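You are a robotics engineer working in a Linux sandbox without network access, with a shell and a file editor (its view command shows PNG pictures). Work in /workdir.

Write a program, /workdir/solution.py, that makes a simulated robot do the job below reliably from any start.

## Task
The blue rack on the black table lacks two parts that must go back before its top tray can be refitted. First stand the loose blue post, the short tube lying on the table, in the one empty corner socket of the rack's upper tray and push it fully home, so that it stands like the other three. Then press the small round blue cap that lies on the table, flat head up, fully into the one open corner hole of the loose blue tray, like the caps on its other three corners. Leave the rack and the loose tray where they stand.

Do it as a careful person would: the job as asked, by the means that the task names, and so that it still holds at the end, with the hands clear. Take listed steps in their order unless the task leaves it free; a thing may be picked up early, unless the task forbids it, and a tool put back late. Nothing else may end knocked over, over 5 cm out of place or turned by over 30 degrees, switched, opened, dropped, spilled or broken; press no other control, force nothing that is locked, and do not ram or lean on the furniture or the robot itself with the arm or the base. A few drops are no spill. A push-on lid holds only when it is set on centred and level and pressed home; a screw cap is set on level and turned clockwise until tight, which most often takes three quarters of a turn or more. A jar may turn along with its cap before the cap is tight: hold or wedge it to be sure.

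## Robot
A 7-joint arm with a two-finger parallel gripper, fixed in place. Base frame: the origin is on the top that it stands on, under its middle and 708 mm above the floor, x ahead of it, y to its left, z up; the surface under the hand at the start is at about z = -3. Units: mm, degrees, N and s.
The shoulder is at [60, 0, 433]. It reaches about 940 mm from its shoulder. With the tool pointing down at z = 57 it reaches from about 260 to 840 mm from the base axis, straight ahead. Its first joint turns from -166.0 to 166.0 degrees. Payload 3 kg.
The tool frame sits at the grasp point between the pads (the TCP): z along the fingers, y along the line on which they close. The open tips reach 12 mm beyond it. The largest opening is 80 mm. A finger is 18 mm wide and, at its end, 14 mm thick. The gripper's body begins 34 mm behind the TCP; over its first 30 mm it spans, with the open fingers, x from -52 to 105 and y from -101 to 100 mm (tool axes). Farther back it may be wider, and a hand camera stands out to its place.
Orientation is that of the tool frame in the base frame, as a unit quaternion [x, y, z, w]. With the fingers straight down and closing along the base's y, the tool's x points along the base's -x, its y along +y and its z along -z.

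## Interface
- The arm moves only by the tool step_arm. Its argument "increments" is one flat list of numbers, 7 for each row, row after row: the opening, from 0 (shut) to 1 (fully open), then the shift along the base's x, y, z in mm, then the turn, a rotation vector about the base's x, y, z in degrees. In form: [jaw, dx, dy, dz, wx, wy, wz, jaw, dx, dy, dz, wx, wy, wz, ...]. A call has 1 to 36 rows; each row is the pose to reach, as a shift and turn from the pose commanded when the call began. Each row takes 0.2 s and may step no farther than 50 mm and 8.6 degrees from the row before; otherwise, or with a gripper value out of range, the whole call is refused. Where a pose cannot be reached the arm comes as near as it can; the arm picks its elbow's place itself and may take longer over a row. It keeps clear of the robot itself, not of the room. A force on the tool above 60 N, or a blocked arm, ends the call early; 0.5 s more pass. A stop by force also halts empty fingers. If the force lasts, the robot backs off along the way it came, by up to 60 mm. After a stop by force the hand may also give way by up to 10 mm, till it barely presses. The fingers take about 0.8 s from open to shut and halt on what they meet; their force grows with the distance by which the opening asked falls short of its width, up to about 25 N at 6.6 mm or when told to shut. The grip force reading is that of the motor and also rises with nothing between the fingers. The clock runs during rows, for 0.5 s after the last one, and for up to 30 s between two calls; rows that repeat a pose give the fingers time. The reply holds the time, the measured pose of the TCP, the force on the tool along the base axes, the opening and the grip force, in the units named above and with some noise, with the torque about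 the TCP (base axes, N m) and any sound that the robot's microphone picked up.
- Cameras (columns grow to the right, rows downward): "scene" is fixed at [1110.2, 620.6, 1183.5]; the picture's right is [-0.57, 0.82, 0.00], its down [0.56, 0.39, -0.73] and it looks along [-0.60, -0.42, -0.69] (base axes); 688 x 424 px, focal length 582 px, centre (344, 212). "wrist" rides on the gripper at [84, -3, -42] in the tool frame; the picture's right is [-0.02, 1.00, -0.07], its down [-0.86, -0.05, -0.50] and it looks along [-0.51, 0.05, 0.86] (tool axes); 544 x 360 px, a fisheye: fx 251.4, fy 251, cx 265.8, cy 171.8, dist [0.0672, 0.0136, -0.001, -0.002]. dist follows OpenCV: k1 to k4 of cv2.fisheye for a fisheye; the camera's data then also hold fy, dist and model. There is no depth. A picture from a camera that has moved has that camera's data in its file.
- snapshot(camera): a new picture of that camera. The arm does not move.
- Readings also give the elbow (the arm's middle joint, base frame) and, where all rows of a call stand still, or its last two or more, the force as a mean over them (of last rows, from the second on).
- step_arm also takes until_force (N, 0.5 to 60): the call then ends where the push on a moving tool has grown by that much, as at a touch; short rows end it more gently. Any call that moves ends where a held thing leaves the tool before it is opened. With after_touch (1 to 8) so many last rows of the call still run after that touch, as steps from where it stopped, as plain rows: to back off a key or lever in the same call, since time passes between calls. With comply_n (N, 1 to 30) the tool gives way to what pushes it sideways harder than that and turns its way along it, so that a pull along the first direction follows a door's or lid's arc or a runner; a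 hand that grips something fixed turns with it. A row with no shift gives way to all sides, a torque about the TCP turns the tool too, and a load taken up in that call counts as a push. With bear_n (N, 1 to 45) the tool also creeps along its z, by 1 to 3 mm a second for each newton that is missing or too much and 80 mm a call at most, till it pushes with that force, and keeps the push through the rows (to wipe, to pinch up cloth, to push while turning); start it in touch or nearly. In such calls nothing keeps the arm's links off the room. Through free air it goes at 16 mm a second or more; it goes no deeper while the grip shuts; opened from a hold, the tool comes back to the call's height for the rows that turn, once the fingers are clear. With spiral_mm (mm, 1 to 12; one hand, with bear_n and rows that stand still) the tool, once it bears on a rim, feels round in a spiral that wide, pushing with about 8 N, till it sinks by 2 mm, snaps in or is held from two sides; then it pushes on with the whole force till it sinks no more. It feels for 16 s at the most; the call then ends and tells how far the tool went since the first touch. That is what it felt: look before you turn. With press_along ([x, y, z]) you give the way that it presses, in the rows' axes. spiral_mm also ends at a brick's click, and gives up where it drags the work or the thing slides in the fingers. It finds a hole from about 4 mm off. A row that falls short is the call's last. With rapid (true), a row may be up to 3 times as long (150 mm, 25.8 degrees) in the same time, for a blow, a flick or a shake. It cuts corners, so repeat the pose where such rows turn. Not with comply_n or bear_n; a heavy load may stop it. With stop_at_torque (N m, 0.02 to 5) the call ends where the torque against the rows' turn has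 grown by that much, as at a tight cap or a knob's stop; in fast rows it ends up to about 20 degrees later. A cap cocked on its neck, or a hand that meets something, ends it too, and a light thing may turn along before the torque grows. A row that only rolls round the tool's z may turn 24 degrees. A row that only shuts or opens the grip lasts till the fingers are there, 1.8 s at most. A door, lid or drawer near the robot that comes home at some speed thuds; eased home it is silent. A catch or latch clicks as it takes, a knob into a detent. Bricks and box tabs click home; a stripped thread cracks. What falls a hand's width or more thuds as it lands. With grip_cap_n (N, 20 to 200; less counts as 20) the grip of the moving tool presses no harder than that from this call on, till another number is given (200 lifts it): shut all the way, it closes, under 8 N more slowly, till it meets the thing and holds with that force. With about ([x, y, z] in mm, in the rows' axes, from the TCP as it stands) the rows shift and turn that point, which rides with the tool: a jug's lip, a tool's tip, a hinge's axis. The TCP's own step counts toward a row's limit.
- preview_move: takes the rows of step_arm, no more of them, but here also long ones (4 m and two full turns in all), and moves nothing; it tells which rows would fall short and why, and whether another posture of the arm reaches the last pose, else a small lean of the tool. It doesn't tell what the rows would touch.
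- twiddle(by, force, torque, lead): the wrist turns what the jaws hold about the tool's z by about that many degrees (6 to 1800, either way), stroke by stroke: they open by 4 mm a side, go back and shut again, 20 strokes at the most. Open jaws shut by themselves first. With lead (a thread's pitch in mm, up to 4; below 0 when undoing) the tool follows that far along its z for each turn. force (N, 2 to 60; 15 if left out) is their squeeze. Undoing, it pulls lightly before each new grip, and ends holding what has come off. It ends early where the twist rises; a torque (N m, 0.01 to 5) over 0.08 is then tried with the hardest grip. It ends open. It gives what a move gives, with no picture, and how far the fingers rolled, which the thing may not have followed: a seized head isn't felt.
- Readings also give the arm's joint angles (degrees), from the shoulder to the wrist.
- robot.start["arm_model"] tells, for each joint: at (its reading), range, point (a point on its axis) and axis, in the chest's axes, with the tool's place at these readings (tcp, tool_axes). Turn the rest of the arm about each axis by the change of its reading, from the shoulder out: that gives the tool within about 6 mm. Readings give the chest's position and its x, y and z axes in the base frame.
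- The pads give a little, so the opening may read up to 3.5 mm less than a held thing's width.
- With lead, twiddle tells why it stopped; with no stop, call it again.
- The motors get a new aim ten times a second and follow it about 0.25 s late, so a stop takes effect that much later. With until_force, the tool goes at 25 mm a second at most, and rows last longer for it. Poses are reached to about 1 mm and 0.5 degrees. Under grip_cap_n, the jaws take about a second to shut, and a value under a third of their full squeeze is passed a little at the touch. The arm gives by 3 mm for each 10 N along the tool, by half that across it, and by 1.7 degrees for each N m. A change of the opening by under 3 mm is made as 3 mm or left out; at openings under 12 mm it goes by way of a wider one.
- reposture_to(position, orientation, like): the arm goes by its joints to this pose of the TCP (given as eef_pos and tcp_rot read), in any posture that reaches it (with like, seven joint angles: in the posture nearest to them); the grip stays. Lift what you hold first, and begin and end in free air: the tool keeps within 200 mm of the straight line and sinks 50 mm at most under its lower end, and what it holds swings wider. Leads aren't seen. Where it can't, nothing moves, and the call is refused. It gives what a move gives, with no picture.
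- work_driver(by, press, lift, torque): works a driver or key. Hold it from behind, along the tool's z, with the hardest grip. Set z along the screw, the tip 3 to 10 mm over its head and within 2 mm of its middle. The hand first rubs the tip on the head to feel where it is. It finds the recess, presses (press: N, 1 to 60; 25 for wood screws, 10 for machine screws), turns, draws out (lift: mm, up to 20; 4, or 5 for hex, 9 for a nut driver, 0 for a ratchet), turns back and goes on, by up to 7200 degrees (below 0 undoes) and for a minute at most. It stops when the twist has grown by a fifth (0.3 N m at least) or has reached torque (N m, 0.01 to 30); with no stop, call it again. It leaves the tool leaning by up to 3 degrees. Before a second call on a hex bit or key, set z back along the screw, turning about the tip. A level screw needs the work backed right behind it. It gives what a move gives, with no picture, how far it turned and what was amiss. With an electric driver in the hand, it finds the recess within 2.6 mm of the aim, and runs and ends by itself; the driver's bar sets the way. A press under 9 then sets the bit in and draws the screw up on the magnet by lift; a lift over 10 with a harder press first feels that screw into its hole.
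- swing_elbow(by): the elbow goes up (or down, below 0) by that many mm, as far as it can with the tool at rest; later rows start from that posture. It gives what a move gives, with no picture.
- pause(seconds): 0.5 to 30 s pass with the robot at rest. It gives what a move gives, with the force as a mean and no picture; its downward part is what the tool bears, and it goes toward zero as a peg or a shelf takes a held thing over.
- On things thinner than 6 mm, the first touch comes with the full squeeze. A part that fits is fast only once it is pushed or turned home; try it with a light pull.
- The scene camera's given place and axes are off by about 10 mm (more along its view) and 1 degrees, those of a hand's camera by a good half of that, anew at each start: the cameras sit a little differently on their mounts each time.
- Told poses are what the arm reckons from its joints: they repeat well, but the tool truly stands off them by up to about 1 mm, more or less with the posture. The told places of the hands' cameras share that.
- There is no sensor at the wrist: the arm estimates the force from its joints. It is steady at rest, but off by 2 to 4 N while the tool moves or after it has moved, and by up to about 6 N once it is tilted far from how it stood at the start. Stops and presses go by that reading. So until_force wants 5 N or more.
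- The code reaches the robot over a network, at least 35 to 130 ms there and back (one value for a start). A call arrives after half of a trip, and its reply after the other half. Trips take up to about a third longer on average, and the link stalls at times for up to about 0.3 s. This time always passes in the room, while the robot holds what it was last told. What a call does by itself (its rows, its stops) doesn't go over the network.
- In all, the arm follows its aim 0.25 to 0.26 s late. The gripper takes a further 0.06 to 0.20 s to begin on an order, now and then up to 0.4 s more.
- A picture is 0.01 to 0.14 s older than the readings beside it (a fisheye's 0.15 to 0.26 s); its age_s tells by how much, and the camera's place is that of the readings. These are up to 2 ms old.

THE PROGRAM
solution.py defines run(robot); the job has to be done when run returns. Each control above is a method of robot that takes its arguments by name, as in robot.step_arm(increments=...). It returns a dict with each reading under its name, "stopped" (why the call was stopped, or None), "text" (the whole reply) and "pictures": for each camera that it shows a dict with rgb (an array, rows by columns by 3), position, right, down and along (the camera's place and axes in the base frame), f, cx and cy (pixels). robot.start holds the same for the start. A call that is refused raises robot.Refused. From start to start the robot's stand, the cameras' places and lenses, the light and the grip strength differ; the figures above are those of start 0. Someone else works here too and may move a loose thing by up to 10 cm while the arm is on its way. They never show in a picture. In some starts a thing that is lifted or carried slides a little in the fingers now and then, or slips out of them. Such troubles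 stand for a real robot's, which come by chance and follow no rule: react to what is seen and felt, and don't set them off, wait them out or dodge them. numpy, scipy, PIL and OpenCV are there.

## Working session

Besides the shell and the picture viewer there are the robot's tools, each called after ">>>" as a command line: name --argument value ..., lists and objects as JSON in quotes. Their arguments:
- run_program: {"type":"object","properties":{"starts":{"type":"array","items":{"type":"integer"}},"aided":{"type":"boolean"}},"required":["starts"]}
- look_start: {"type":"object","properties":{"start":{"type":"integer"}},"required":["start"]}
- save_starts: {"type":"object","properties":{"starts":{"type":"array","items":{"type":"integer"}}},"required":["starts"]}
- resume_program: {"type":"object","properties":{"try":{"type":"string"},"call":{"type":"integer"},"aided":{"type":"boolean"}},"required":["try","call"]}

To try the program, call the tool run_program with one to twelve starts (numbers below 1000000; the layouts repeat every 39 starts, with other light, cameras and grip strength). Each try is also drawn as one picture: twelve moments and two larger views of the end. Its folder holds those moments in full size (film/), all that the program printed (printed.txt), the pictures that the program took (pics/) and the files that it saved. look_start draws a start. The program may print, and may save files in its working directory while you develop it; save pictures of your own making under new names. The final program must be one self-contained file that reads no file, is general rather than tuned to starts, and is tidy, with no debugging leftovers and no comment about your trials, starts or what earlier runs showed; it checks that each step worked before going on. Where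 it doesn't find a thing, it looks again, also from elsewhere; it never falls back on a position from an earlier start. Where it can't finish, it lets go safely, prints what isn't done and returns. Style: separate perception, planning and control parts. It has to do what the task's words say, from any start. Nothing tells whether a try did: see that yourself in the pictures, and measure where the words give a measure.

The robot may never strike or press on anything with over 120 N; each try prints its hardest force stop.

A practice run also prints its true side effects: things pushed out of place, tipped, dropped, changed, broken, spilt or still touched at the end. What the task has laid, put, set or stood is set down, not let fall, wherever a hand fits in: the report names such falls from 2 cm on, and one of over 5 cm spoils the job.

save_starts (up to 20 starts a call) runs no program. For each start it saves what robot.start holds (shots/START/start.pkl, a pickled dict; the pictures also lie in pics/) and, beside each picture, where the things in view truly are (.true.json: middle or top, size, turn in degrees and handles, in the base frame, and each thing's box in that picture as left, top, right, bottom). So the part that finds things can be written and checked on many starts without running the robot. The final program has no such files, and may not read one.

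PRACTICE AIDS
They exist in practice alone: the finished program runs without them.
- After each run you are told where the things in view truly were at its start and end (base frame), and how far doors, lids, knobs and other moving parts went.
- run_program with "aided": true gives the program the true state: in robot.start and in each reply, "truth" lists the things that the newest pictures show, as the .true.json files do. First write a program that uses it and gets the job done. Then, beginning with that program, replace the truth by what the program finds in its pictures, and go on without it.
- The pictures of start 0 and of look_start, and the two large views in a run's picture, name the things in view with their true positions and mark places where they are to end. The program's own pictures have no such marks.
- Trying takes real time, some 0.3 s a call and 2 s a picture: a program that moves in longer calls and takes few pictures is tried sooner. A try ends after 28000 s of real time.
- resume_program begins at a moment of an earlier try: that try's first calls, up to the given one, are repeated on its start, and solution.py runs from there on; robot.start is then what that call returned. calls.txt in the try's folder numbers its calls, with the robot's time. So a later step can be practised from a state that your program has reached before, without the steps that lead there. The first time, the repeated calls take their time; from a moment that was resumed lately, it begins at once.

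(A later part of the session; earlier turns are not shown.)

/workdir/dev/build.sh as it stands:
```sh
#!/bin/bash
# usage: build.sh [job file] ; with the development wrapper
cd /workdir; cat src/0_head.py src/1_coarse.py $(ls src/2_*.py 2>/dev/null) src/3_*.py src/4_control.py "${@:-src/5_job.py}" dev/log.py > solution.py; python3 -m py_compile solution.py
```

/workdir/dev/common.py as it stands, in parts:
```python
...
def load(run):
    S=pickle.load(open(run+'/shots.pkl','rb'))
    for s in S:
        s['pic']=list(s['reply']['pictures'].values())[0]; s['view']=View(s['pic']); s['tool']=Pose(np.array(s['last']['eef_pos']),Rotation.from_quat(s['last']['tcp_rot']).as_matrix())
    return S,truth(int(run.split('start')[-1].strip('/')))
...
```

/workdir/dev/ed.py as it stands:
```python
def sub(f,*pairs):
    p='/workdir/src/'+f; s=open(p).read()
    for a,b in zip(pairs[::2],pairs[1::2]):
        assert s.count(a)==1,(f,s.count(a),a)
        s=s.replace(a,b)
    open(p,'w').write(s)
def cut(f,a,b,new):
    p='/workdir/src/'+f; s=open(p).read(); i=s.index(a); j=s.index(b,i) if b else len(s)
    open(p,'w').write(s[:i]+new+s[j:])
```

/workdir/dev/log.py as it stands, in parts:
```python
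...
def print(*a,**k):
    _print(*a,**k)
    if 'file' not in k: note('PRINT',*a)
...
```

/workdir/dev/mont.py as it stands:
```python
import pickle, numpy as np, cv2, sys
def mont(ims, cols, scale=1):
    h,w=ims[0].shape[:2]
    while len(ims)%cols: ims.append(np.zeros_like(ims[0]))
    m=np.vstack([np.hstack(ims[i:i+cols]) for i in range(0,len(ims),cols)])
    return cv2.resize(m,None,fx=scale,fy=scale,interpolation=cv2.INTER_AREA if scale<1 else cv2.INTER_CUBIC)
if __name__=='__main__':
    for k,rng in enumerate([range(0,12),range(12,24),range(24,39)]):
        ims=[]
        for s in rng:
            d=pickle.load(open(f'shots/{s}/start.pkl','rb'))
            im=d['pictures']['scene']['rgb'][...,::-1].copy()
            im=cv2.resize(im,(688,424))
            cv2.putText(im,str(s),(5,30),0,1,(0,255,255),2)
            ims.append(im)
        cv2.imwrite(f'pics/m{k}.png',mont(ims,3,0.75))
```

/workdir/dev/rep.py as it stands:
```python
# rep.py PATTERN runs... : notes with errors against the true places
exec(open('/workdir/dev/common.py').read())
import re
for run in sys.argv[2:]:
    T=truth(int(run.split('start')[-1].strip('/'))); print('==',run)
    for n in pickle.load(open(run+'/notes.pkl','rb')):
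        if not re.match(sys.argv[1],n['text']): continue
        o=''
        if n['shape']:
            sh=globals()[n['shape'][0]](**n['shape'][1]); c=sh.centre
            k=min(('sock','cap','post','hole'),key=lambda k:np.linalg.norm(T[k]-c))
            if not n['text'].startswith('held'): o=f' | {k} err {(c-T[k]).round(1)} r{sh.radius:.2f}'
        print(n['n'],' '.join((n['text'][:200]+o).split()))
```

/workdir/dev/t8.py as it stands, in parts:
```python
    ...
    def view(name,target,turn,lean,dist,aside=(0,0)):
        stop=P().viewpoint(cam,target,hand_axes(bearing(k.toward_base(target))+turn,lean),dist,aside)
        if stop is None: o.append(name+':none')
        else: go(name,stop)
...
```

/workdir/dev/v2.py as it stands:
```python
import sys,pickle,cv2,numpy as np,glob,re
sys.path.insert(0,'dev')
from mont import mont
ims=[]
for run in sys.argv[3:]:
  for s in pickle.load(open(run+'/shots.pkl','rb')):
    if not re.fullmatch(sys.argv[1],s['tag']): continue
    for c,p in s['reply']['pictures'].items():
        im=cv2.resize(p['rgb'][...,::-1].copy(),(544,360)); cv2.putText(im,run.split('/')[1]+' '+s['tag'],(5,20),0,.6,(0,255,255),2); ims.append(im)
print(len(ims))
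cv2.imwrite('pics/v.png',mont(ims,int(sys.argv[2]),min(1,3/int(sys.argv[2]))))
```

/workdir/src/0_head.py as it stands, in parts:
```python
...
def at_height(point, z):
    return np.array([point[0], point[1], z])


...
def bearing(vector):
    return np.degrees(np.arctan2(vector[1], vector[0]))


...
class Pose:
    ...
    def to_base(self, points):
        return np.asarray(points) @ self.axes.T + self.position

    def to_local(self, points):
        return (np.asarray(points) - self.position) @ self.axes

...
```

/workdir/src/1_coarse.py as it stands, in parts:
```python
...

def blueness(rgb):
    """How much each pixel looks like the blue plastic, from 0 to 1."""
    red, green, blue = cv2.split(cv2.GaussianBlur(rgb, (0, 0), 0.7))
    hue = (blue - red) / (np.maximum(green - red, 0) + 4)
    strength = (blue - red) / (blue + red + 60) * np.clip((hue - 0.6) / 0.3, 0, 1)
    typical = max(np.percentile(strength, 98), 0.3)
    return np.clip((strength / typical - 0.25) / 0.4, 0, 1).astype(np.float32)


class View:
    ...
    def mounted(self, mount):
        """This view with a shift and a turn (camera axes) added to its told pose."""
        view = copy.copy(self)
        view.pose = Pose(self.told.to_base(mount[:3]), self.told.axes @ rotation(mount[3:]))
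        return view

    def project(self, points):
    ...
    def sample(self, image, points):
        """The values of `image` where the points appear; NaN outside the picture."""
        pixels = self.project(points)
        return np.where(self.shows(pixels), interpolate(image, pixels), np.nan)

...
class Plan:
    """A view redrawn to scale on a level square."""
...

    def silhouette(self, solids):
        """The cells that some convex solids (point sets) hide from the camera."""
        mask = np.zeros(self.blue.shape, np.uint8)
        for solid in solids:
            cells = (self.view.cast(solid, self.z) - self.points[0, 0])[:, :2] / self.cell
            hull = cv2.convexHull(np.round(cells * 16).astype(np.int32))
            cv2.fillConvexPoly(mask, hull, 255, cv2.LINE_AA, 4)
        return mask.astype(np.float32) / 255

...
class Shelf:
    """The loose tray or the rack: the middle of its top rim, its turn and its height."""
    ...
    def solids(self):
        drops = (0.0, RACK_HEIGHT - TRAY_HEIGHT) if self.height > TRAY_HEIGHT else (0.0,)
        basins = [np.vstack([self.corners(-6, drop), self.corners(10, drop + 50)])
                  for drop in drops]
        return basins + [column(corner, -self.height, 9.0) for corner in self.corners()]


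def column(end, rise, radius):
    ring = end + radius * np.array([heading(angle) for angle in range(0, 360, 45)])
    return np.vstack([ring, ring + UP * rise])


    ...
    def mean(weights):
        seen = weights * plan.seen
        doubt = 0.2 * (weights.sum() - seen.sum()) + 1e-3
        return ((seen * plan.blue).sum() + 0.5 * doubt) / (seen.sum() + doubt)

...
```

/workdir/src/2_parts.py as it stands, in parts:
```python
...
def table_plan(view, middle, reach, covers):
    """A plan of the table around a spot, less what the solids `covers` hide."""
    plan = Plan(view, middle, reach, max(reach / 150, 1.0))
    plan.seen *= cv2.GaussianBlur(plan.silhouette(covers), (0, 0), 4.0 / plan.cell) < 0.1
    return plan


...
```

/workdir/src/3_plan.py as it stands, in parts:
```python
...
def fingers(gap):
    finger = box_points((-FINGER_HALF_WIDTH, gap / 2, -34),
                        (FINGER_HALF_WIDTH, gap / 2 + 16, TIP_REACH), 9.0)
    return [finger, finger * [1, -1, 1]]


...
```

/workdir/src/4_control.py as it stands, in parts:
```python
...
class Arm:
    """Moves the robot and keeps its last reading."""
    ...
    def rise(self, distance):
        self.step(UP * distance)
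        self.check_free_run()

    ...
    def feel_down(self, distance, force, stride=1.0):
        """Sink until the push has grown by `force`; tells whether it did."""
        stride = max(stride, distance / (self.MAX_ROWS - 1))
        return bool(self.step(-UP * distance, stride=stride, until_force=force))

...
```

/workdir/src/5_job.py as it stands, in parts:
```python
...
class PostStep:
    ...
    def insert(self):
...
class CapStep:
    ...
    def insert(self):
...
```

View /workdir/pics/v.png

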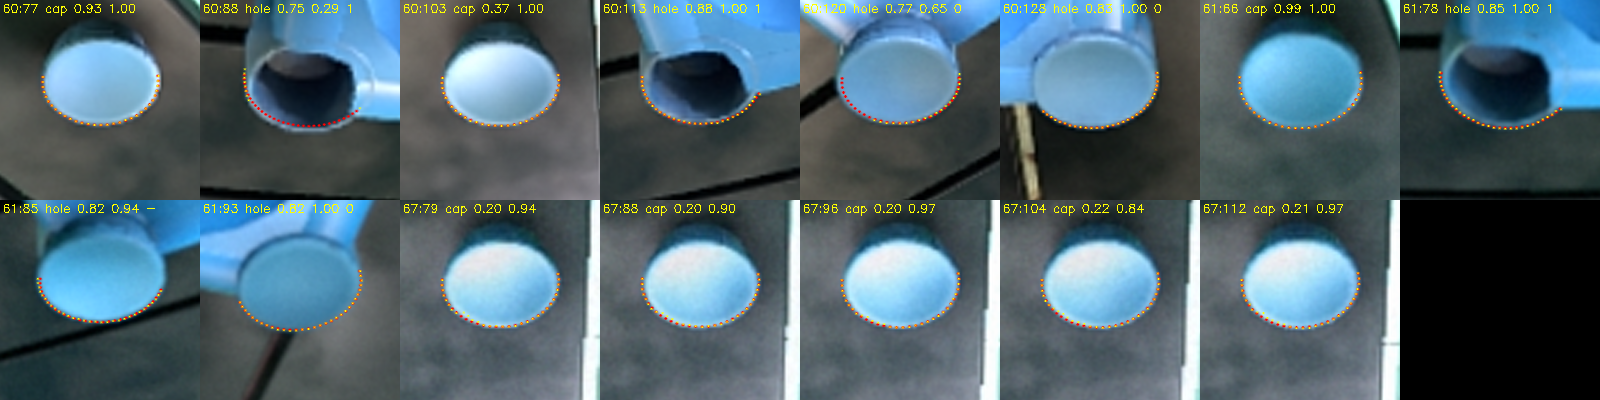

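```bash
cd /workdir && for r in 57 63 60; do awk '/# hole/{p=1} p' runs/019_start$r/log.txt | cut -c1-260 | sed 's/q \[[^]]*\]//' | grep -v 'pause\|snap i' | tail -19; done; tail -30 runs/019_start61/calls.txt | head -22 | cut -c1-200
```

```text
   # hole 0.86 0.97 0.92 [205.55 199.2 66.7 ] r12.13
78 step_ 126.9 [205.3, 200.0, 85.7] F [-1.9, 0.1, 0.0] g 21.8  {'d': [2.6, 3.3, -37.8]} 
79 step_ 127.9 [205.7, 198.8, 85.7] F [-1.1, 1.1, -0.6] g 21.8  {'d': [0.3, -0.8, 0.0]} 
80 step_ 130.4 [205.6, 198.7, 78.1] F [-1.0, 0.8, 1.4] g 21.8  {'until_force': 12, 'd': [-0.0, -0.0, -8.5]} 
   # peck [0. 0. 0.] 2.60 [-1.00 0.80 1.40] False 
81 step_ 131.5 [205.7, 198.9, 77.8] F [-0.5, 1.4, 1.0] g 29.7  {'d': [0.0, 0.0, 0.0]} 
82 step_ 132.7 [205.7, 198.7, 122.9] F [-0.9, 0.1, -0.9] g 29.7  {'d': [0.0, 0.0, 45.0]} 
83 repos 134.0 [205.5, 198.8, 123.5] F [0.0, 0.1, -1.0] g 29.7  {'like': [50, 20, 15, 154, 141, -8, 43]} 
   # hole 0.87 1.00 0.06 [198.59 192.54 66.7 ] r12.61
86 step_ 136.4 [205.5, 198.8, 123.4] F [0.1, 0.2, -1.0] g 0.0  {'d': [0.0, 0.0, 0.0]} 
87 repos 138.3 [205.8, 198.6, 121.4] F [-0.6, 1.0, -0.6] g 0.0  {'like': [51, 21, 14, 154, 141, -8, 44]} 
88 step_ 139.3 [205.3, 198.8, 96.8] F [0.3, 0.2, 1.7] g 0.0  {'d': [-0.2, 0.1, -24.3]} 
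89 step_ 145.5 [205.8, 198.6, 80.7] F [-5.0, 1.0, 43.3] g 0.0  {'until_force': 44.0, 'd': [-0.0, -0.0, -40.7]}  heard: snap
   # pressed -inf [-5.00 1.00 43.30] True 
90 step_ 146.7 [205.2, 198.6, 117.9] F [-0.5, 1.9, -1.1] g 0.0  {'d': [0.0, 0.0, 50.0]} 
91 repos 148.1 [205.2, 198.7, 123.4] F [-0.9, 0.4, -1.6] g 0.0  {'like': [50, 20, 15, 154, 141, -8, 43]} 
   # hole 0.91 1.00 0.16 [201.67 197.76 66.7 ] r12.16
   # PRINT The post and the cap are home. 
   # hole 0.88 1.00 1.39 [213.86 197.93 62.5 ] r11.82
80 step_ 128.7 [213.9, 198.1, 81.7] F [-0.7, 0.4, -0.2] g 21.6  {'d': [1.2, -2.6, -37.9]} 
81 step_ 131.1 [213.5, 197.7, 73.8] F [0.7, 0.4, 1.8] g 21.6  {'until_force': 12, 'd': [-0.0, -0.0, -8.7]} 
   # peck [-0. 0. 0.] 2.70 [0.70 0.40 1.80] False 
82 step_ 132.6 [213.4, 197.9, 73.4] F [-2.4, 2.1, 9.9] g 29.7  {'d': [0.0, 0.0, 0.0]} 
83 step_ 133.7 [213.4, 197.7, 118.0] F [0.5, 0.7, -0.5] g 29.4  {'d': [0.0, 0.0, 45.0]} 
84 repos 135.0 [213.4, 198.0, 119.6] F [-0.3, 0.3, -0.7] g 29.4  {'like': [50, 22, 14, 153, 141, -8, 9]} 
   # hole 0.85 1.00 0.21 [213.77 190.78 62.5 ] r12.59
87 step_ 137.3 [213.4, 197.9, 119.4] F [-0.3, 0.4, -0.6] g 0.0  {'d': [0.0, 0.0, 0.0]} 
88 repos 139.3 [213.4, 198.0, 116.7] F [-1.4, 0.7, 0.5] g 0.0  {'like': [51, 22, 13, 153, 140, -8, 12]} 
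89 step_ 140.2 [213.8, 197.4, 92.7] F [-0.7, 1.1, 0.3] g 0.0  {'d': [0.1, -0.3, -23.8]} 
90 step_ 145.4 [213.6, 197.2, 76.3] F [-2.9, 0.6, 22.9] g 0.0  {'until_force': 44.0, 'd': [-0.0, -0.0, -40.7]}  heard: snap
   # pressed -inf [-2.90 0.60 22.90] True 
91 step_ 146.7 [214.0, 197.7, 120.1] F [-0.6, 1.2, 0.0] g 0.0  {'d': [0.0, 0.0, 50.0]} 
92 repos 147.9 [213.6, 197.5, 119.7] F [-0.1, 1.2, -0.2] g 0.0  {'like': [50, 22, 14, 153, 141, -8, 9]} 
   # hole 0.93 1.00 0.34 [213.84 196.72 62.5 ] r12.02
   # PRINT The post and the cap are home. 
110 repos 187.0 [412.7, 87.8, 132.3] F [0.2, 0.6, 0.0] g 21.6  {'like': [33, 16, -11, 158, 34, 7, 8]} 
111 repos 188.9 [327.2, 108.7, 118.5] F [0.8, 1.5, 1.2] g 21.6  {'like': [46, 18, -5, 162, 81, 2, 29]} 
   # hole 0.88 1.00 1.43 [333.12 113.14 61.6 ] r12.04
114 step_ 191.4 [333.2, 113.1, 80.5] F [-0.3, 1.6, -1.3] g 21.6  {'d': [5.6, 4.4, -38.0]} 
115 step_ 193.8 [332.7, 113.2, 73.2] F [0.5, 1.4, 2.6] g 21.6  {'until_force': 12, 'd': [-0.0, -0.0, -8.4]} 
   # peck [-0. 0. 0.] 2.40 [0.50 1.40 2.60] False 
116 step_ 195.4 [332.6, 113.2, 72.7] F [-0.3, -0.4, 0.7] g 29.7  {'d': [0.0, 0.0, 0.0]} 
117 step_ 196.6 [332.2, 113.1, 117.0] F [-1.5, -0.4, 0.1] g 29.7  {'d': [0.0, 0.0, 45.0]} 
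118 repos 198.5 [332.8, 113.1, 118.2] F [-0.6, 0.7, 0.6] g 29.7  {'like': [47, 18, -7, 162, 78, 2, 57]} 
   # hole 0.77 0.65 0.10 [333.08 102.43 61.6 ] r12.27
121 step_ 201.1 [332.8, 113.1, 118.3] F [-0.6, 0.7, 0.6] g 0.0  {'d': [0.0, 0.0, 0.0]} 
122 repos 203.6 [332.5, 113.0, 116.0] F [-1.0, -0.1, 1.3] g 0.0  {'like': [44, 19, -4, 161, 79, 1, 81]} 
123 step_ 204.6 [333.2, 113.6, 92.1] F [-2.1, 0.9, -0.6] g 0.0  {'d': [0.2, 0.2, -24.0]} 
124 step_ 210.5 [332.5, 112.8, 75.9] F [-1.1, 0.9, 4.9] g 0.0  {'until_force': 44.0, 'd': [-0.0, -0.0, -40.7]} stopped in row 27: the force on the tool changed by as much as was asked; t heard: snap
   # pressed -0.10 [-1.10 0.90 4.90] True 
125 step_ 211.8 [332.7, 113.7, 125.5] F [0.0, 0.3, 0.3] g 0.0  {'d': [0.0, 0.0, 50.0]} 
126 repos 213.5 [332.9, 113.4, 118.0] F [-0.9, -0.4, -1.2] g 0.0  {'like': [53, 19, -12, 161, 80, 4, 105]} 
   # hole 0.83 1.00 0.15 [330.68 109.12 61.6 ] r12.15
   # PRINT The post and the cap are home. 
64 110.3 s reposture_to
65 111.3 s pause
66 111.4 s snapshot
67 112.7 s step_arm
68 114.5 s step_arm
69 117.8 s step_arm
70 118.9 s step_arm
71 119.9 s step_arm
72 120.8 s step_arm
73 122.0 s step_arm
74 123.2 s step_arm
75 126.0 s reposture_to
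76 127.6 s reposture_to
77 128.6 s pause
78 128.7 s snapshot
79 129.9 s step_arm
80 132.1 s step_arm
81 133.1 s step_arm
82 134.3 s step_arm
83 136.2 s reposture_to
84 137.3 s pause
85 137.4 s snapshot
```

```bash
cd /workdir && python3 dev/v2.py inspect 3 runs/019_start61
```

```text
3
```

View /workdir/pics/v.png

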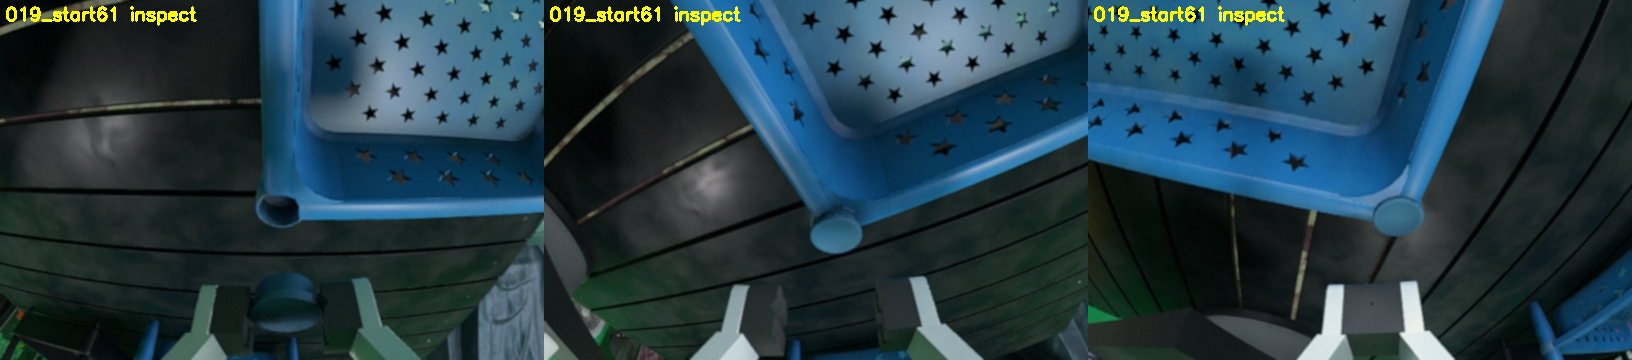

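```bash
cd /workdir && cat > dev/e9.py <<'EOF'

def run(robot):
    arm=Arm(robot); arm.opening=0
    rows=[[0,0,0,-2*k,0,0,0] for k in range(1,26)]
    print(robot.preview_move(increments=np.ravel(rows).tolist())['text'])
    arm.feel_down(40.7,44); print(arm.reading['text'])
    arm.rise(10)
    for f in (20,45):
        r=robot.step_arm(increments=[0,0,0,0,0,0,0]*8,bear_n=f); print(r['text'])
EOF
cat src/5_job.py dev/e9.py > /tmp/j.py; dev/build.sh /tmp/j.py
python3 - <<'EOF'
exec(open('/workdir/dev/common.py').read())
for run in sorted(glob.glob('runs/01[79]*')):
    S,T=load(run); N=pickle.load(open(run+'/notes.pkl','rb')); o=None
    for n in N:
        w=n['text'].split()
        if w[0]=='hole' and float(w[3])>.6: o=[(bearing(S[n['shot']]['tool'].axes[:,0])-n['shape'][1]['outward'])%360-180,n['shape'][1]['centre'][2]-T['hole'][2]]
        if w[0]=='peck' and o: p=n['text'].split(']',1)[1]
        if w[0]=='hole': e=n['shape'][1]['centre']-T['hole']
    if o: print(run,np.round(o,1),p,np.linalg.norm(e[:2]).round(1))
EOF
```

```text
runs/017_start10 [-50.2   1.3]  3.70 [1.50 -2.00 1.40] False 2.5
runs/017_start11 [-24.9   0.3]  3.00 [-0.50 -1.90 0.50] False 1.4
runs/017_start12 [50.2  0.4]  3.50 [1.10 1.80 2.60] False 1.7
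runs/017_start13 [25.1  0.8]  3.20 [-0.50 -0.90 2.90] False 1.6
runs/017_start14 [-49.9   0.2]  3.20 [-0.50 -0.90 2.90] False 1.6
runs/017_start15 [50.4  0.6]  3.00 [-1.60 0.10 2.70] False 1.6
runs/017_start16 [-50.2   0.1]  3.20 [1.50 -1.60 3.40] False 0.3
runs/017_start17 [50.1  0.5]  2.40 [-1.00 1.20 3.30] False 1.2
runs/017_start7 [25.1  1.9]  2.60 [0.30 1.70 3.10] False 1.3
runs/017_start9 [24.9  0.6]  3.00 [2.40 -0.50 1.10] False 1.5
runs/019_start57 [-25.1   0.7]  2.60 [-1.00 0.80 1.40] False 4.3
runs/019_start58 [-50.1   0.6]  3.40 [0.40 0.80 1.70] False 2.9
runs/019_start59 [50.3  0.3]  3.00 [0.20 -0.60 3.30] False 1.3
runs/019_start60 [25.2  0.6]  2.40 [0.50 1.40 2.60] False 4.3
runs/019_start61 [50.1  0.2]  2.50 [-0.40 -1.30 5.20] False 16.8
runs/019_start62 [50.1 -0. ]  2.80 [-0.90 0.50 2.00] False 2.0
runs/019_start63 [0.2 0.2]  2.70 [0.70 0.40 1.80] False 1.4
runs/019_start64 [49.9  1. ]  3.20 [-1.00 -1.90 1.70] False 2.2
runs/019_start65 [50.1 -0.1]  2.90 [-4.70 2.10 14.70] False 5.3
runs/019_start66 [49.8  0.5]  2.20 [0.30 0.00 1.50] False 2.6
runs/019_start68 [49.8  0.3]  2.30 [-0.50 1.80 3.10] False 1.5
```

>>> resume_program --try "runs/019_start63" --call 89

```text
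start 63: the program crashed; ended at 145 s after 1 calls; force stops 0; side effects: blue cap3 is still touched; picture: runs/020_start63/film.png
truly, at the start (base frame, mm): blue middle tray middle [474.0, -176.0, 195.0], turned -141.0 degrees; blue top tray middle [167.0, 371.0, 27.0], turned -132.0 degrees; blue corner cap middle [344.0, 343.0, 60.0], turned -132.0 degrees; blue corner cap middle [383.0, 176.0, -2.0], turned -132.0 degrees; blue post middle [278.0, 109.0, 2.0], turned -132.0 degrees; blue post middle [304.0, -120.0, 279.0], turned -141.0 degrees; blue post middle [457.0, 2.0, 111.0], turned -141.0 degrees; blue corner cap middle [122.0, 544.0, 60.0], turned -132.0 degrees
truly, at the end (base frame, mm): blue middle tray middle [474.0, -176.0, 195.0], turned -141.0 degrees; blue top tray middle [167.0, 372.0, 27.0], turned -132.0 degrees; blue corner cap middle [213.0, 198.0, 59.0], turned 141.0 degrees; blue corner cap middle [344.0, 344.0, 60.0], turned -132.0 degrees; blue post middle [457.0, 2.0, 111.0], turned -141.0 degrees; blue corner cap middle [121.0, 545.0, 60.0], turned -132.0 degrees; blue post middle [457.0, 2.0, 279.0], turned 38.0 degrees; blue post middle [304.0, -120.0, 279.0], turned -141.0 degrees; short black post middle [251.0, -216.0, 164.0], turned -128.0 degrees; lid middle [-198.0, 312.0, 47.0], turned -108.0 degrees; parts box middle [-198.0, 312.0, 20.0], turned -108.0 degrees
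Traceback (most recent call last):
  File "solution.py", line 1574, in run
    try: _run(spy)
         ~~~~^^^^^
  File "solution.py", line 1528, in run
    print(robot.preview_move(increments=np.ravel(rows).tolist())['text'])
          ~~~~~~~~~~~~~~~~~~^^^^^^^^^^^^^^^^^^^^^^^^^^^^^^^^^^^^
  File "solution.py", line 1568, in call
    print(s.n,name[:5],r['time'],r['eef_pos'],'F',r['contact_force'],'g',r['finger_gap'],'q',np.round(r['joint angles']).astype(int).tolist(),ex,(r['stopped'] or '')[:75],*snd,file=s.log,flush=True)
                       ~^^^^^^^^
KeyError: 'time'
```

```bash
cd /workdir && sed -i 's/robot.preview_move/robot._r.preview_move/' dev/e9.py; cat src/5_job.py dev/e9.py > /tmp/j.py; dev/build.sh /tmp/j.py; tail -8 runs/019_start63/calls.txt
```

```text
86 137.3 s step_arm
87 139.3 s reposture_to
88 140.2 s step_arm
89 145.4 s step_arm
90 146.7 s step_arm
91 147.9 s reposture_to
92 149.0 s pause
93 149.0 s snapshot
```

>>> resume_program --try "runs/019_start63" --call 88

```text
start 63: the program ran to its end; ended at 148 s after 5 calls; force stops 0; side effects: blue cap3 is still touched; picture: runs/021_start63/film.png
truly, at the start (base frame, mm): blue middle tray middle [474.0, -176.0, 195.0], turned -141.0 degrees; blue top tray middle [167.0, 371.0, 27.0], turned -132.0 degrees; blue corner cap middle [344.0, 343.0, 60.0], turned -132.0 degrees; blue corner cap middle [383.0, 176.0, -2.0], turned -132.0 degrees; blue post middle [278.0, 109.0, 2.0], turned -132.0 degrees; blue post middle [304.0, -120.0, 279.0], turned -141.0 degrees; blue post middle [457.0, 2.0, 111.0], turned -141.0 degrees; blue corner cap middle [122.0, 544.0, 60.0], turned -132.0 degrees
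truly, at the end (base frame, mm): blue middle tray middle [474.0, -176.0, 195.0], turned -141.0 degrees; blue top tray middle [167.0, 372.0, 27.0], turned -132.0 degrees; blue corner cap middle [213.0, 198.0, 59.0], turned 141.0 degrees; blue corner cap middle [344.0, 344.0, 60.0], turned -132.0 degrees; blue post middle [457.0, 2.0, 111.0], turned -141.0 degrees; blue corner cap middle [121.0, 545.0, 60.0], turned -132.0 degrees; blue post middle [457.0, 2.0, 279.0], turned 38.0 degrees; blue post middle [304.0, -120.0, 279.0], turned -141.0 degrees; short black post middle [251.0, -216.0, 164.0], turned -128.0 degrees; lid middle [-198.0, 312.0, 47.0], turned -108.0 degrees; parts box middle [-198.0, 312.0, 20.0], turned -108.0 degrees
would fall short: row 14, 15, 16, 17, 18, 19, 20, 21, 22, 23, 24, 25 (row 14: the arm would meet the robot's body; short by 5.0 mm and 0.0 degrees; no clear posture reaches the last pose from here; it does with the tool turned by [0.0, 30.0, 0.0] degrees about the base axes)
time: 145.1
eef_pos: [213.9, 197.1, 76.5]
tcp_rot: [0.705, 0.709, 0.002, 0.0]
contact_force: [-2.3, 1.6, 22.7]
torque: [-0.29, -0.14, 0.13]
finger_gap: 0.0
finger_force: 33.8
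joint angles: [65.8, 29.5, -0.5, 150.5, 140.1, 0.3, 14.9]
elbow: [154.0, 206.9, 668.0]
out of reach, approached as far as the arm can: row 23 (row 23: the arm would meet the robot's body; short by 3.0 mm and 0.0 degrees)
joints allow a turn about the tool's z of: [130.0, -170.0]
chest position: [-0.1, -0.2, 432.9]
chest axes: [[1.0, 0.0, 0.0002], [0.0, 1.0, 0.0001], [-0.0002, -0.0001, 1.0]]
heard: snap
time: 146.8
eef_pos: [213.8, 197.1, 76.5]
tcp_rot: [0.705, 0.709, 0.002, 0.0]
contact_force: [-2.6, 0.3, 22.2]
mean force: [-2.26, 0.68, 15.52]
torque: [-0.11, -0.06, 0.15]
finger_gap: 0.0
finger_force: 33.8
joint angles: [65.9, 29.4, -0.6, 150.6, 140.0, 0.3, 15.1]
elbow: [153.9, 206.7, 668.0]
out of reach, approached as far as the arm can: row 2 (row 2: the arm would meet the robot's body; short by 0.0 mm and 0.0 degrees)
joints allow a turn about the tool's z of: [130.0, -230.0]
chest position: [-0.1, -0.2, 432.9]
chest axes: [[1.0, 0.0, 0.0002], [0.0, 1.0, 0.0001], [-0.0002, -0.0001, 1.0]]
time: 147.6
eef_pos: [213.9, 197.1, 76.5]
tcp_rot: [0.705, 0.709, 0.002, 0.0]
contact_force: [-3.3, 0.4, 25.8]
torque: [-0.13, -0.07, 0.16]
finger_gap: 0.0
finger_force: 34.1
joint angles: [65.9, 29.5, -0.6, 150.5, 140.0, 0.3, 15.1]
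elbow: [153.9, 206.7, 668.0]
out of reach, approached as far as the arm can: row 1 (row 1: the arm would meet the robot's body; short by 0.0 mm and 0.0 degrees)
joints allow a turn about the tool's z of: [130.0, -230.0]
chest position: [-0.1, -0.2, 432.9]
chest axes: [[1.0, 0.0, 0.0002], [0.0, 1.0, 0.0002], [-0.0002, -0.0002, 1.0]]
```

```bash
cd /workdir && cat > dev/stats.py <<'EOF'
# ranges of the logged scores
import sys,pickle,re,numpy as np
D={}
for run in sys.argv[1:]:
    for n in pickle.load(open(run+'/notes.pkl','rb')):
        w=re.sub(r'[\[\]]',' ',n['text']).split(); r=run.split('start')[-1]
        def add(k,v): D.setdefault(k,[]).append((float(v),r))
        if w[0]=='find': add('find '+w[1],w[2])
        if w[0] in('post','cap','hole','socket'): add(w[0]+' like',w[1]); add(w[0]+' agree',w[2])
        if w[0]=='hole': add('open' if float(w[3])>.6 else '-capped',float(w[3])*(1 if float(w[3])>.6 else -1))
        if w[0]=='corner': add('corner like',w[2]); add('corner agree',w[3])
        if w[0]=='held': add('held',w[1])
        if w[0]=='shelves': add('rack',w[1]); add('tray',w[2])
        if w[0]=='calibrated': add('views',sum(float(x)>.6 for x in w[7:]))
for k,v in D.items(): v.sort(); print(k,len(v),'med',v[len(v)//2][0],*[f'{a}@{r}' for a,r in v[:7]])
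EOF
python3 dev/stats.py runs/01[679]*
python3 - <<'EOF'
exec(open('/workdir/dev/common.py').read())
for r,k in(('019_start67',0),('019_start60',1),('017_start16',0)):
    S,T=load('runs/'+r); s=[s for s in S if s['tag']=='pick' and np.linalg.norm((s['tool'].position-T['cap'])[:2])<20][k]; v=s['view']
    print(r)
    for d in((0,0),(7,0),(-7,0),(0,7),(0,-7),(20,0),(-20,0),(0,20),(0,-20)):
        p=v.project(T['cap']+[*d,0]).round().astype(int); print(d,v.rgb[p[1],p[0]],v.blue[p[1],p[0]].round(2),end='; ')
    print()
EOF
```

```text
rack 69 med 0.75 0.66@59 0.67@4 0.68@13 0.68@13 0.69@1 0.69@1 0.69@11
tray 69 med 0.88 0.75@59 0.77@61 0.77@8 0.79@13 0.79@66 0.8@9 0.81@11
corner like 38 med 0.52 0.06@1 0.11@60 0.15@11 0.17@11 0.18@16 0.2@3 0.21@16
corner agree 38 med 1.0 0.26@11 0.29@1 0.32@16 0.32@60 0.35@1 0.45@16 0.48@11
socket like 180 med 0.54 0.19@16 0.25@3 0.26@17 0.29@17 0.29@3 0.29@3 0.31@17
socket agree 180 med 0.97 0.52@16 0.74@5 0.77@66 0.77@7 0.77@7 0.81@10 0.81@58
views 30 med 7.0 5.0@16 6.0@59 6.0@61 6.0@64 6.0@8 7.0@1 7.0@10
find post 30 med 0.79 0.61@60 0.68@9 0.7@5 0.72@11 0.72@65 0.73@67 0.74@4
post like 33 med 0.93 0.68@67 0.74@63 0.81@65 0.84@60 0.86@10 0.89@15 0.89@4
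post agree 33 med 0.83 0.72@12 0.72@60 0.72@65 0.73@6 0.73@61 0.73@64 0.75@58
held 95 med 0.89 0.64@15 0.65@15 0.73@17 0.73@64 0.75@7 0.76@17 0.77@15
find cap 40 med 0.57 0.28@60 0.3@60 0.33@60 0.35@9 0.42@2 0.44@17 0.44@17
cap like 38 med 0.93 0.2@67 0.2@67 0.2@67 0.21@67 0.22@67 0.37@60 0.53@16
cap agree 38 med 0.86 0.69@4 0.72@14 0.72@14 0.72@14 0.72@2 0.72@3 0.75@11
hole like 84 med 0.85 0.73@17 0.75@60 0.76@17 0.77@2 0.77@60 0.78@58 0.78@66
hole agree 84 med 1.0 0.23@14 0.29@60 0.65@60 0.74@16 0.74@8 0.77@1 0.77@10
open 29 med 1.34 0.77@3 0.81@1 0.84@14 0.89@58 0.92@57 0.93@16 0.99@11
-capped 55 med -0.14 -0.41@9 -0.4@12 -0.4@2 -0.39@68 -0.34@63 -0.33@13 -0.33@15
019_start67
(0, 0) [209. 220. 230.] 0.0; (7, 0) [156. 211. 238.] 0.32; (-7, 0) [164. 211. 227.] 0.1; (0, 7) [160. 213. 236.] 0.25; (0, -7) [216. 225. 232.] 0.0; (20, 0) [76. 86. 95.] 0.0; (-20, 0) [70. 73. 73.] 0.0; (0, 20) [ 86. 113. 117.] 0.0; (0, -20) [ 94. 103. 106.] 0.0; 
019_start60
(0, 0) [152. 192. 226.] 0.66; (7, 0) [134. 178. 206.] 0.74; (-7, 0) [160. 204. 244.] 0.76; (0, 7) [106. 151. 179.] 0.99; (0, -7) [218. 248. 255.] 0.0; (20, 0) [82. 84. 83.] 0.0; (-20, 0) [72. 74. 72.] 0.0; (0, 20) [110. 109. 110.] 0.0; (0, -20) [108. 103.  97.] 0.0; 
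017_start16
(0, 0) [145. 199. 243.] 0.39; (7, 0) [ 87. 149. 190.] 0.78; (-7, 0) [29. 47. 53.] 0.15; (0, 7) [142. 195. 239.] 0.41; (0, -7) [55. 63. 69.] 0.0; (20, 0) [66. 70. 79.] 0.0; (-20, 0) [24. 32. 35.] 0.0; (0, 20) [45. 53. 55.] 0.0; (0, -20) [55. 66. 70.] 0.0; 
```

```bash
cd /workdir && cat > dev/t18.py <<'EOF'
# likeness of the true part and of the best false match, in surveys and close-ups
exec(open('/workdir/dev/common.py').read())
from multiprocessing import Pool
def one(run):
    S,T=load(run); out=[]; W=T['W']
    rack=Shelf(at_height(W.to_base([200,594,0]),T['table']+238),T['yaw']-9.3,238.); tray=Shelf(at_height(W.position,T['table']+70),T['yaw'],70.)
    mount=np.zeros(6)
    for n in pickle.load(open(run+'/notes.pkl','rb')):
        w=n['text'].replace('[',' ').replace(']',' ').split()
        if w[0]=='calibrated': mount=np.array(w[1:7],float)
        if w[0] not in('find','cap','post'): continue
        name=w[1] if w[0]=='find' else w[0]; s=S[n['shot']]; v=s['view'].mounted(mount)
        old=globals()[n['shape'][0]](**n['shape'][1])
        cov=rack.solids()+tray.solids()+[s['tool'].to_base(f) for f in fingers(s['last']['finger_gap'])]
        near,reach=(at_height((rack.top+tray.top)/2,T['table']),350) if w[0]=='find' else (at_height(old.centre,T['table']),120)
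        spot=globals()['spot_'+name]; l,p=spot(v,near,reach,cov)
        hide=np.vstack([column(q,1,22) for q in ([old.foot,old.head] if name=='post' else [old.centre])])
        f,q=spot(v,near,reach,cov+[hide])
        out.append((w[0]+name,l,f,np.linalg.norm((p.centre-old.centre)[:2]),run.split('start')[-1]+':'+str(n['n']),W.to_local(q.centre)[:2].round()))
    return out
R=sum(Pool(8).map(one,sys.argv[1:]),[])
for k in sorted({r[0] for r in R}):
    v=[r for r in R if r[0]==k]
    print(k,len(v),'true',*[f'{r[1]:.2f}@{r[4]}' for r in sorted(v,key=lambda r:r[1])[:5]],'\n   false',*[f'{r[2]:.2f}@{r[4]}{r[5]}' for r in sorted(v,key=lambda r:-r[2])[:4]],'\n   off',*[f'{r[3]:.1f}@{r[4]}' for r in sorted(v,key=lambda r:-r[3])[:3]])
EOF
nproc; export OMP_NUM_THREADS=1; time python3 dev/t18.py runs/01[679]*
```

```text
2
capcap 38 true 0.20@67:96 0.20@67:112 0.21@67:79 0.21@67:88 0.22@67:104 
   false 0.29@4:67[-185.  281.] 0.23@57:65[110. 378.] 0.23@14:88[132. 374.] 0.23@59:72[ 85. 317.] 
   off 4.0@16:76 3.2@60:103 3.0@1:77
findcap 40 true 0.29@60:73 0.31@60:70 0.32@60:98 0.36@2:62 0.37@9:62 
   false 0.43@59:67[-52. 632.] 0.22@65:64[-25. 626.] 0.20@4:63[ -6. 659.] 0.12@9:62[-202.  373.] 
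   off 3.3@16:71 2.9@12:61 2.4@7:65
findpost 30 true 0.70@65:30 0.74@66:29 0.76@10:27 0.76@16:34 0.77@64:27 
   false 0.50@15:29[634. 280.] 0.50@17:29[624. 293.] 0.50@9:26[616. 283.] 0.50@4:29[617. 284.] 
   off 16.1@4:29 15.0@8:29 13.9@64:27
postpost 33 true 0.69@67:34 0.72@63:32 0.80@65:35 0.86@60:40 0.87@10:32 
   false 0.47@68:32[112.  80.] 0.47@4:34[108.  30.] 0.31@6:37[104.  36.] 0.31@61:33[104.  81.] 
   off 15.7@6:31 11.0@67:34 10.5@7:33
real	0m46.041s
user	1m28.384s
sys	0m2.172s
```

```bash
cd /workdir && python3 dev/rep.py 'find|cap|post|corner|socket|calib' runs/019_start60; python3 - <<'EOF'
exec(open('/workdir/dev/common.py').read())
ims=[]
for r,tags in(('019_start60',('survey','find_loose')),('019_start59',('survey',)),('019_start67',('pick',))):
    S,T=load('runs/'+r)
    for s in [s for s in S if s['tag'] in tags][-2 if r[-1]=='0' else (-1 if r[-1]=='9' else 0):][:2 if r[-1]=='0' else 1]:
        v=s['view']; ims+= [v.rgb[...,::-1].astype(np.uint8),cv2.cvtColor((v.blue*255).astype(np.uint8),cv2.COLOR_GRAY2BGR)]
cv2.imwrite('pics/v.png',cv2.resize(mont(ims,4),None,fx=.85,fy=.85,interpolation=cv2.INTER_AREA))
EOF
```

```text
== runs/019_start60
8 corner 1 0.21 0.32 | sock err [-182.9 -102.2 6. ] r9.98
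11 corner 1 0.11 0.48 | sock err [-179. -104. 6.] r9.52
14 corner 0 0.51 0.87 | sock err [-0.7 2.3 6. ] r9.95
17 socket 0.53 0.94 | sock err [0.3 0.2 6. ] r9.87
20 socket 0.49 0.97 | sock err [-1.5 -0.3 5.7] r9.86
24 socket 1.02 1.00 | sock err [1.7 0.4 5.2] r9.85
27 socket 0.66 0.90 | sock err [ 2.8 -2. 4.6] r9.91
31 socket 0.44 1.00 | sock err [ 0.6 -0.3 0.7] r10.08
34 socket 0.44 1.00 | sock err [ 0.8 -0.9 -0.2] r10.02
34 calibrated [-0.13 -2.47 -2.44 -0.33 -0.1 0.09] [0.90 1.00 0.94 0.94 0.90 1.00 1.00] | sock err [ 0.2 -0.4 0.5] r10.25
34 find post 0.61 | post err [-6. -5.9 6. ] r9.90
40 post 0.84 0.72 PostGrip(headward=([-0.67, 0.74, 0. ]), distance=64.0, skew=0) | post err [ 0.7 -1.3 6. ] r9.27
70 find cap 0.28 | cap err [-1.4 -3.4 0.5] r11.90
73 find cap 0.33 | cap err [-4.2 0.5 0.5] r11.90
77 cap 0.93 1.00 | cap err [-0.6 -1. 0.5] r11.70
98 find cap 0.30 | cap err [-1.9 -3.4 0.5] r11.90
103 cap 0.37 1.00 | cap err [-1. -3. 0.5] r11.96
```

View /workdir/pics/v.png

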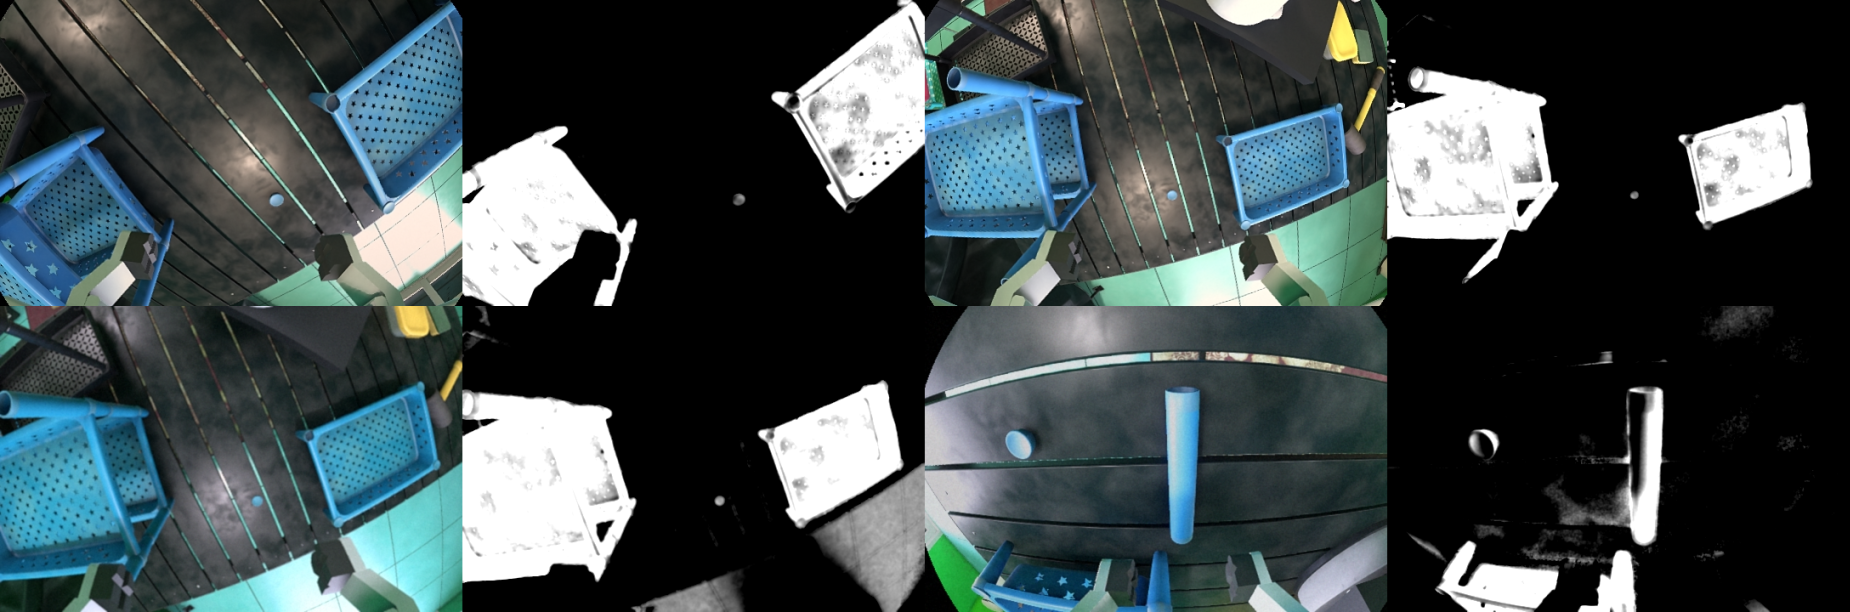

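```bash
cd /workdir && cat > /tmp/e.py <<'EOF'
import sys; sys.path.insert(0,'/workdir/dev')
from ed import *
sub('1_coarse.py','''    def silhouette(self, solids):''','''    def with_glare(self):
        """Count as blue also what is pale with glare, yet bluer than most of the plan."""
        rgb = np.nan_to_num([self.view.sample(image, self.points)
                             for image in cv2.split(self.view.rgb)]) + 10
        if self.seen.any():
            cast = np.median((rgb / rgb.mean(axis=0))[:, self.seen > 0], axis=1)
            tint = blue_excess(*rgb / cast[:, None, None])
            self.blue = np.maximum(self.blue, np.clip((tint - 15) / 35, 0, 1), dtype=np.float32)
        return self

    def silhouette(self, solids):''',
'''def blueness(rgb):''','''def blue_excess(red, green, blue):
    """How far blue exceeds red, where the hue is nearer to blue than to green."""
    hue = (blue - red) / (np.maximum(green - red, 0) + 4)
    return (blue - red) * np.clip((hue - 0.6) / 0.3, 0, 1)


def blueness(rgb):''','''    hue = (blue - red) / (np.maximum(green - red, 0) + 4)
    strength = (blue - red) / (blue + red + 60) * np.clip((hue - 0.6) / 0.3, 0, 1)
''','''    strength = blue_excess(red, green, blue) / (blue + red + 60)
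''')
sub('2_parts.py','''4.0 / plan.cell) < 0.1
    return plan''','''4.0 / plan.cell) < 0.1
    plan.seen *= np.linalg.norm(plan.points - middle, axis=-1) < reach - plan.cell
    return plan.with_glare()''')
EOF
python3 /tmp/e.py; sed -i 's/cov=rack.solids()+tray.solids()+/cov=rack.solids()+tray.solids()+[column(c,112,10) for c in rack.corners()]+/; s/Pool(8)/Pool(2)/' dev/t18.py; export OMP_NUM_THREADS=1; time python3 dev/t18.py runs/01[679]*
```

```text
capcap 38 true 0.26@67:79 0.26@67:96 0.27@67:104 0.27@67:112 0.27@67:88 
   false 0.30@57:65[107. 377.] 0.23@59:72[ 85. 317.] 0.22@68:67[ 87. 322.] 0.19@5:71[ 85. 322.] 
   off 3.2@11:76 3.0@16:76 3.0@67:96
findcap 40 true 0.73@58:66 0.73@62:63 0.75@63:63 0.75@65:64 0.77@14:121 
   false 0.38@59:67[-195.   77.] 0.12@7:65[-210.  147.] 0.09@57:61[-194.  514.] 0.09@9:62[-197.  197.] 
   off 3.4@16:71 3.2@67:108 3.2@60:73
findpost 30 true 0.63@7:28 0.64@7:28 0.68@10:27 0.69@11:35 0.75@66:29 
   false 0.53@9:26[-202.   78.] 0.52@59:27[-198.   75.] 0.51@57:27[-247.  366.] 0.49@7:28[-199.  327.] 
   off 21.1@10:27 18.8@4:29 14.1@8:29
postpost 33 true 0.73@63:32 0.73@67:34 0.80@65:35 0.88@10:32 0.89@4:34 
   false 0.28@59:32[-39. 294.] 0.27@1:39[-39. 286.] 0.26@68:32[106. 148.] 0.24@15:34[-36. 275.] 
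   off 17.4@6:31 14.8@7:33 11.0@67:34
real	0m47.707s
user	1m31.039s
sys	0m1.695s
```

```bash
cd /workdir && cat > dev/t19.py <<'EOF'
exec(open('/workdir/dev/common.py').read())
ims=[]
for a in sys.argv[1:]:
    r,n,k=a.split(':'); S,T=load(sorted(glob.glob('runs/0??_start'+r+'/'),key=lambda p:(p[5:8] in('016','017','019') or p[5:8]>'021',p))[-1]); s=[s for s in S if s['n']<=int(n) and s['tag'] in('survey','pick','find_loose')][-1]; v=s['view']
    p=table_plan(v,T[k],120,[]); old=Plan(v,T[k],120,1.0)
    ims+=[np.nan_to_num(np.dstack([v.sample(v.rgb[...,c],p.points) for c in(2,1,0)])).astype(np.uint8)]+[cv2.cvtColor((q.blue*255).astype(np.uint8),cv2.COLOR_GRAY2BGR) for q in(old,p)]
cv2.imwrite('pics/v.png',mont(ims,6))
EOF
python3 dev/t19.py 7:28:post 10:27:post 67:79:cap 67:34:post 63:32:post 11:35:post 57:65:cap 60:103:cap
```

```text
(no output)
```

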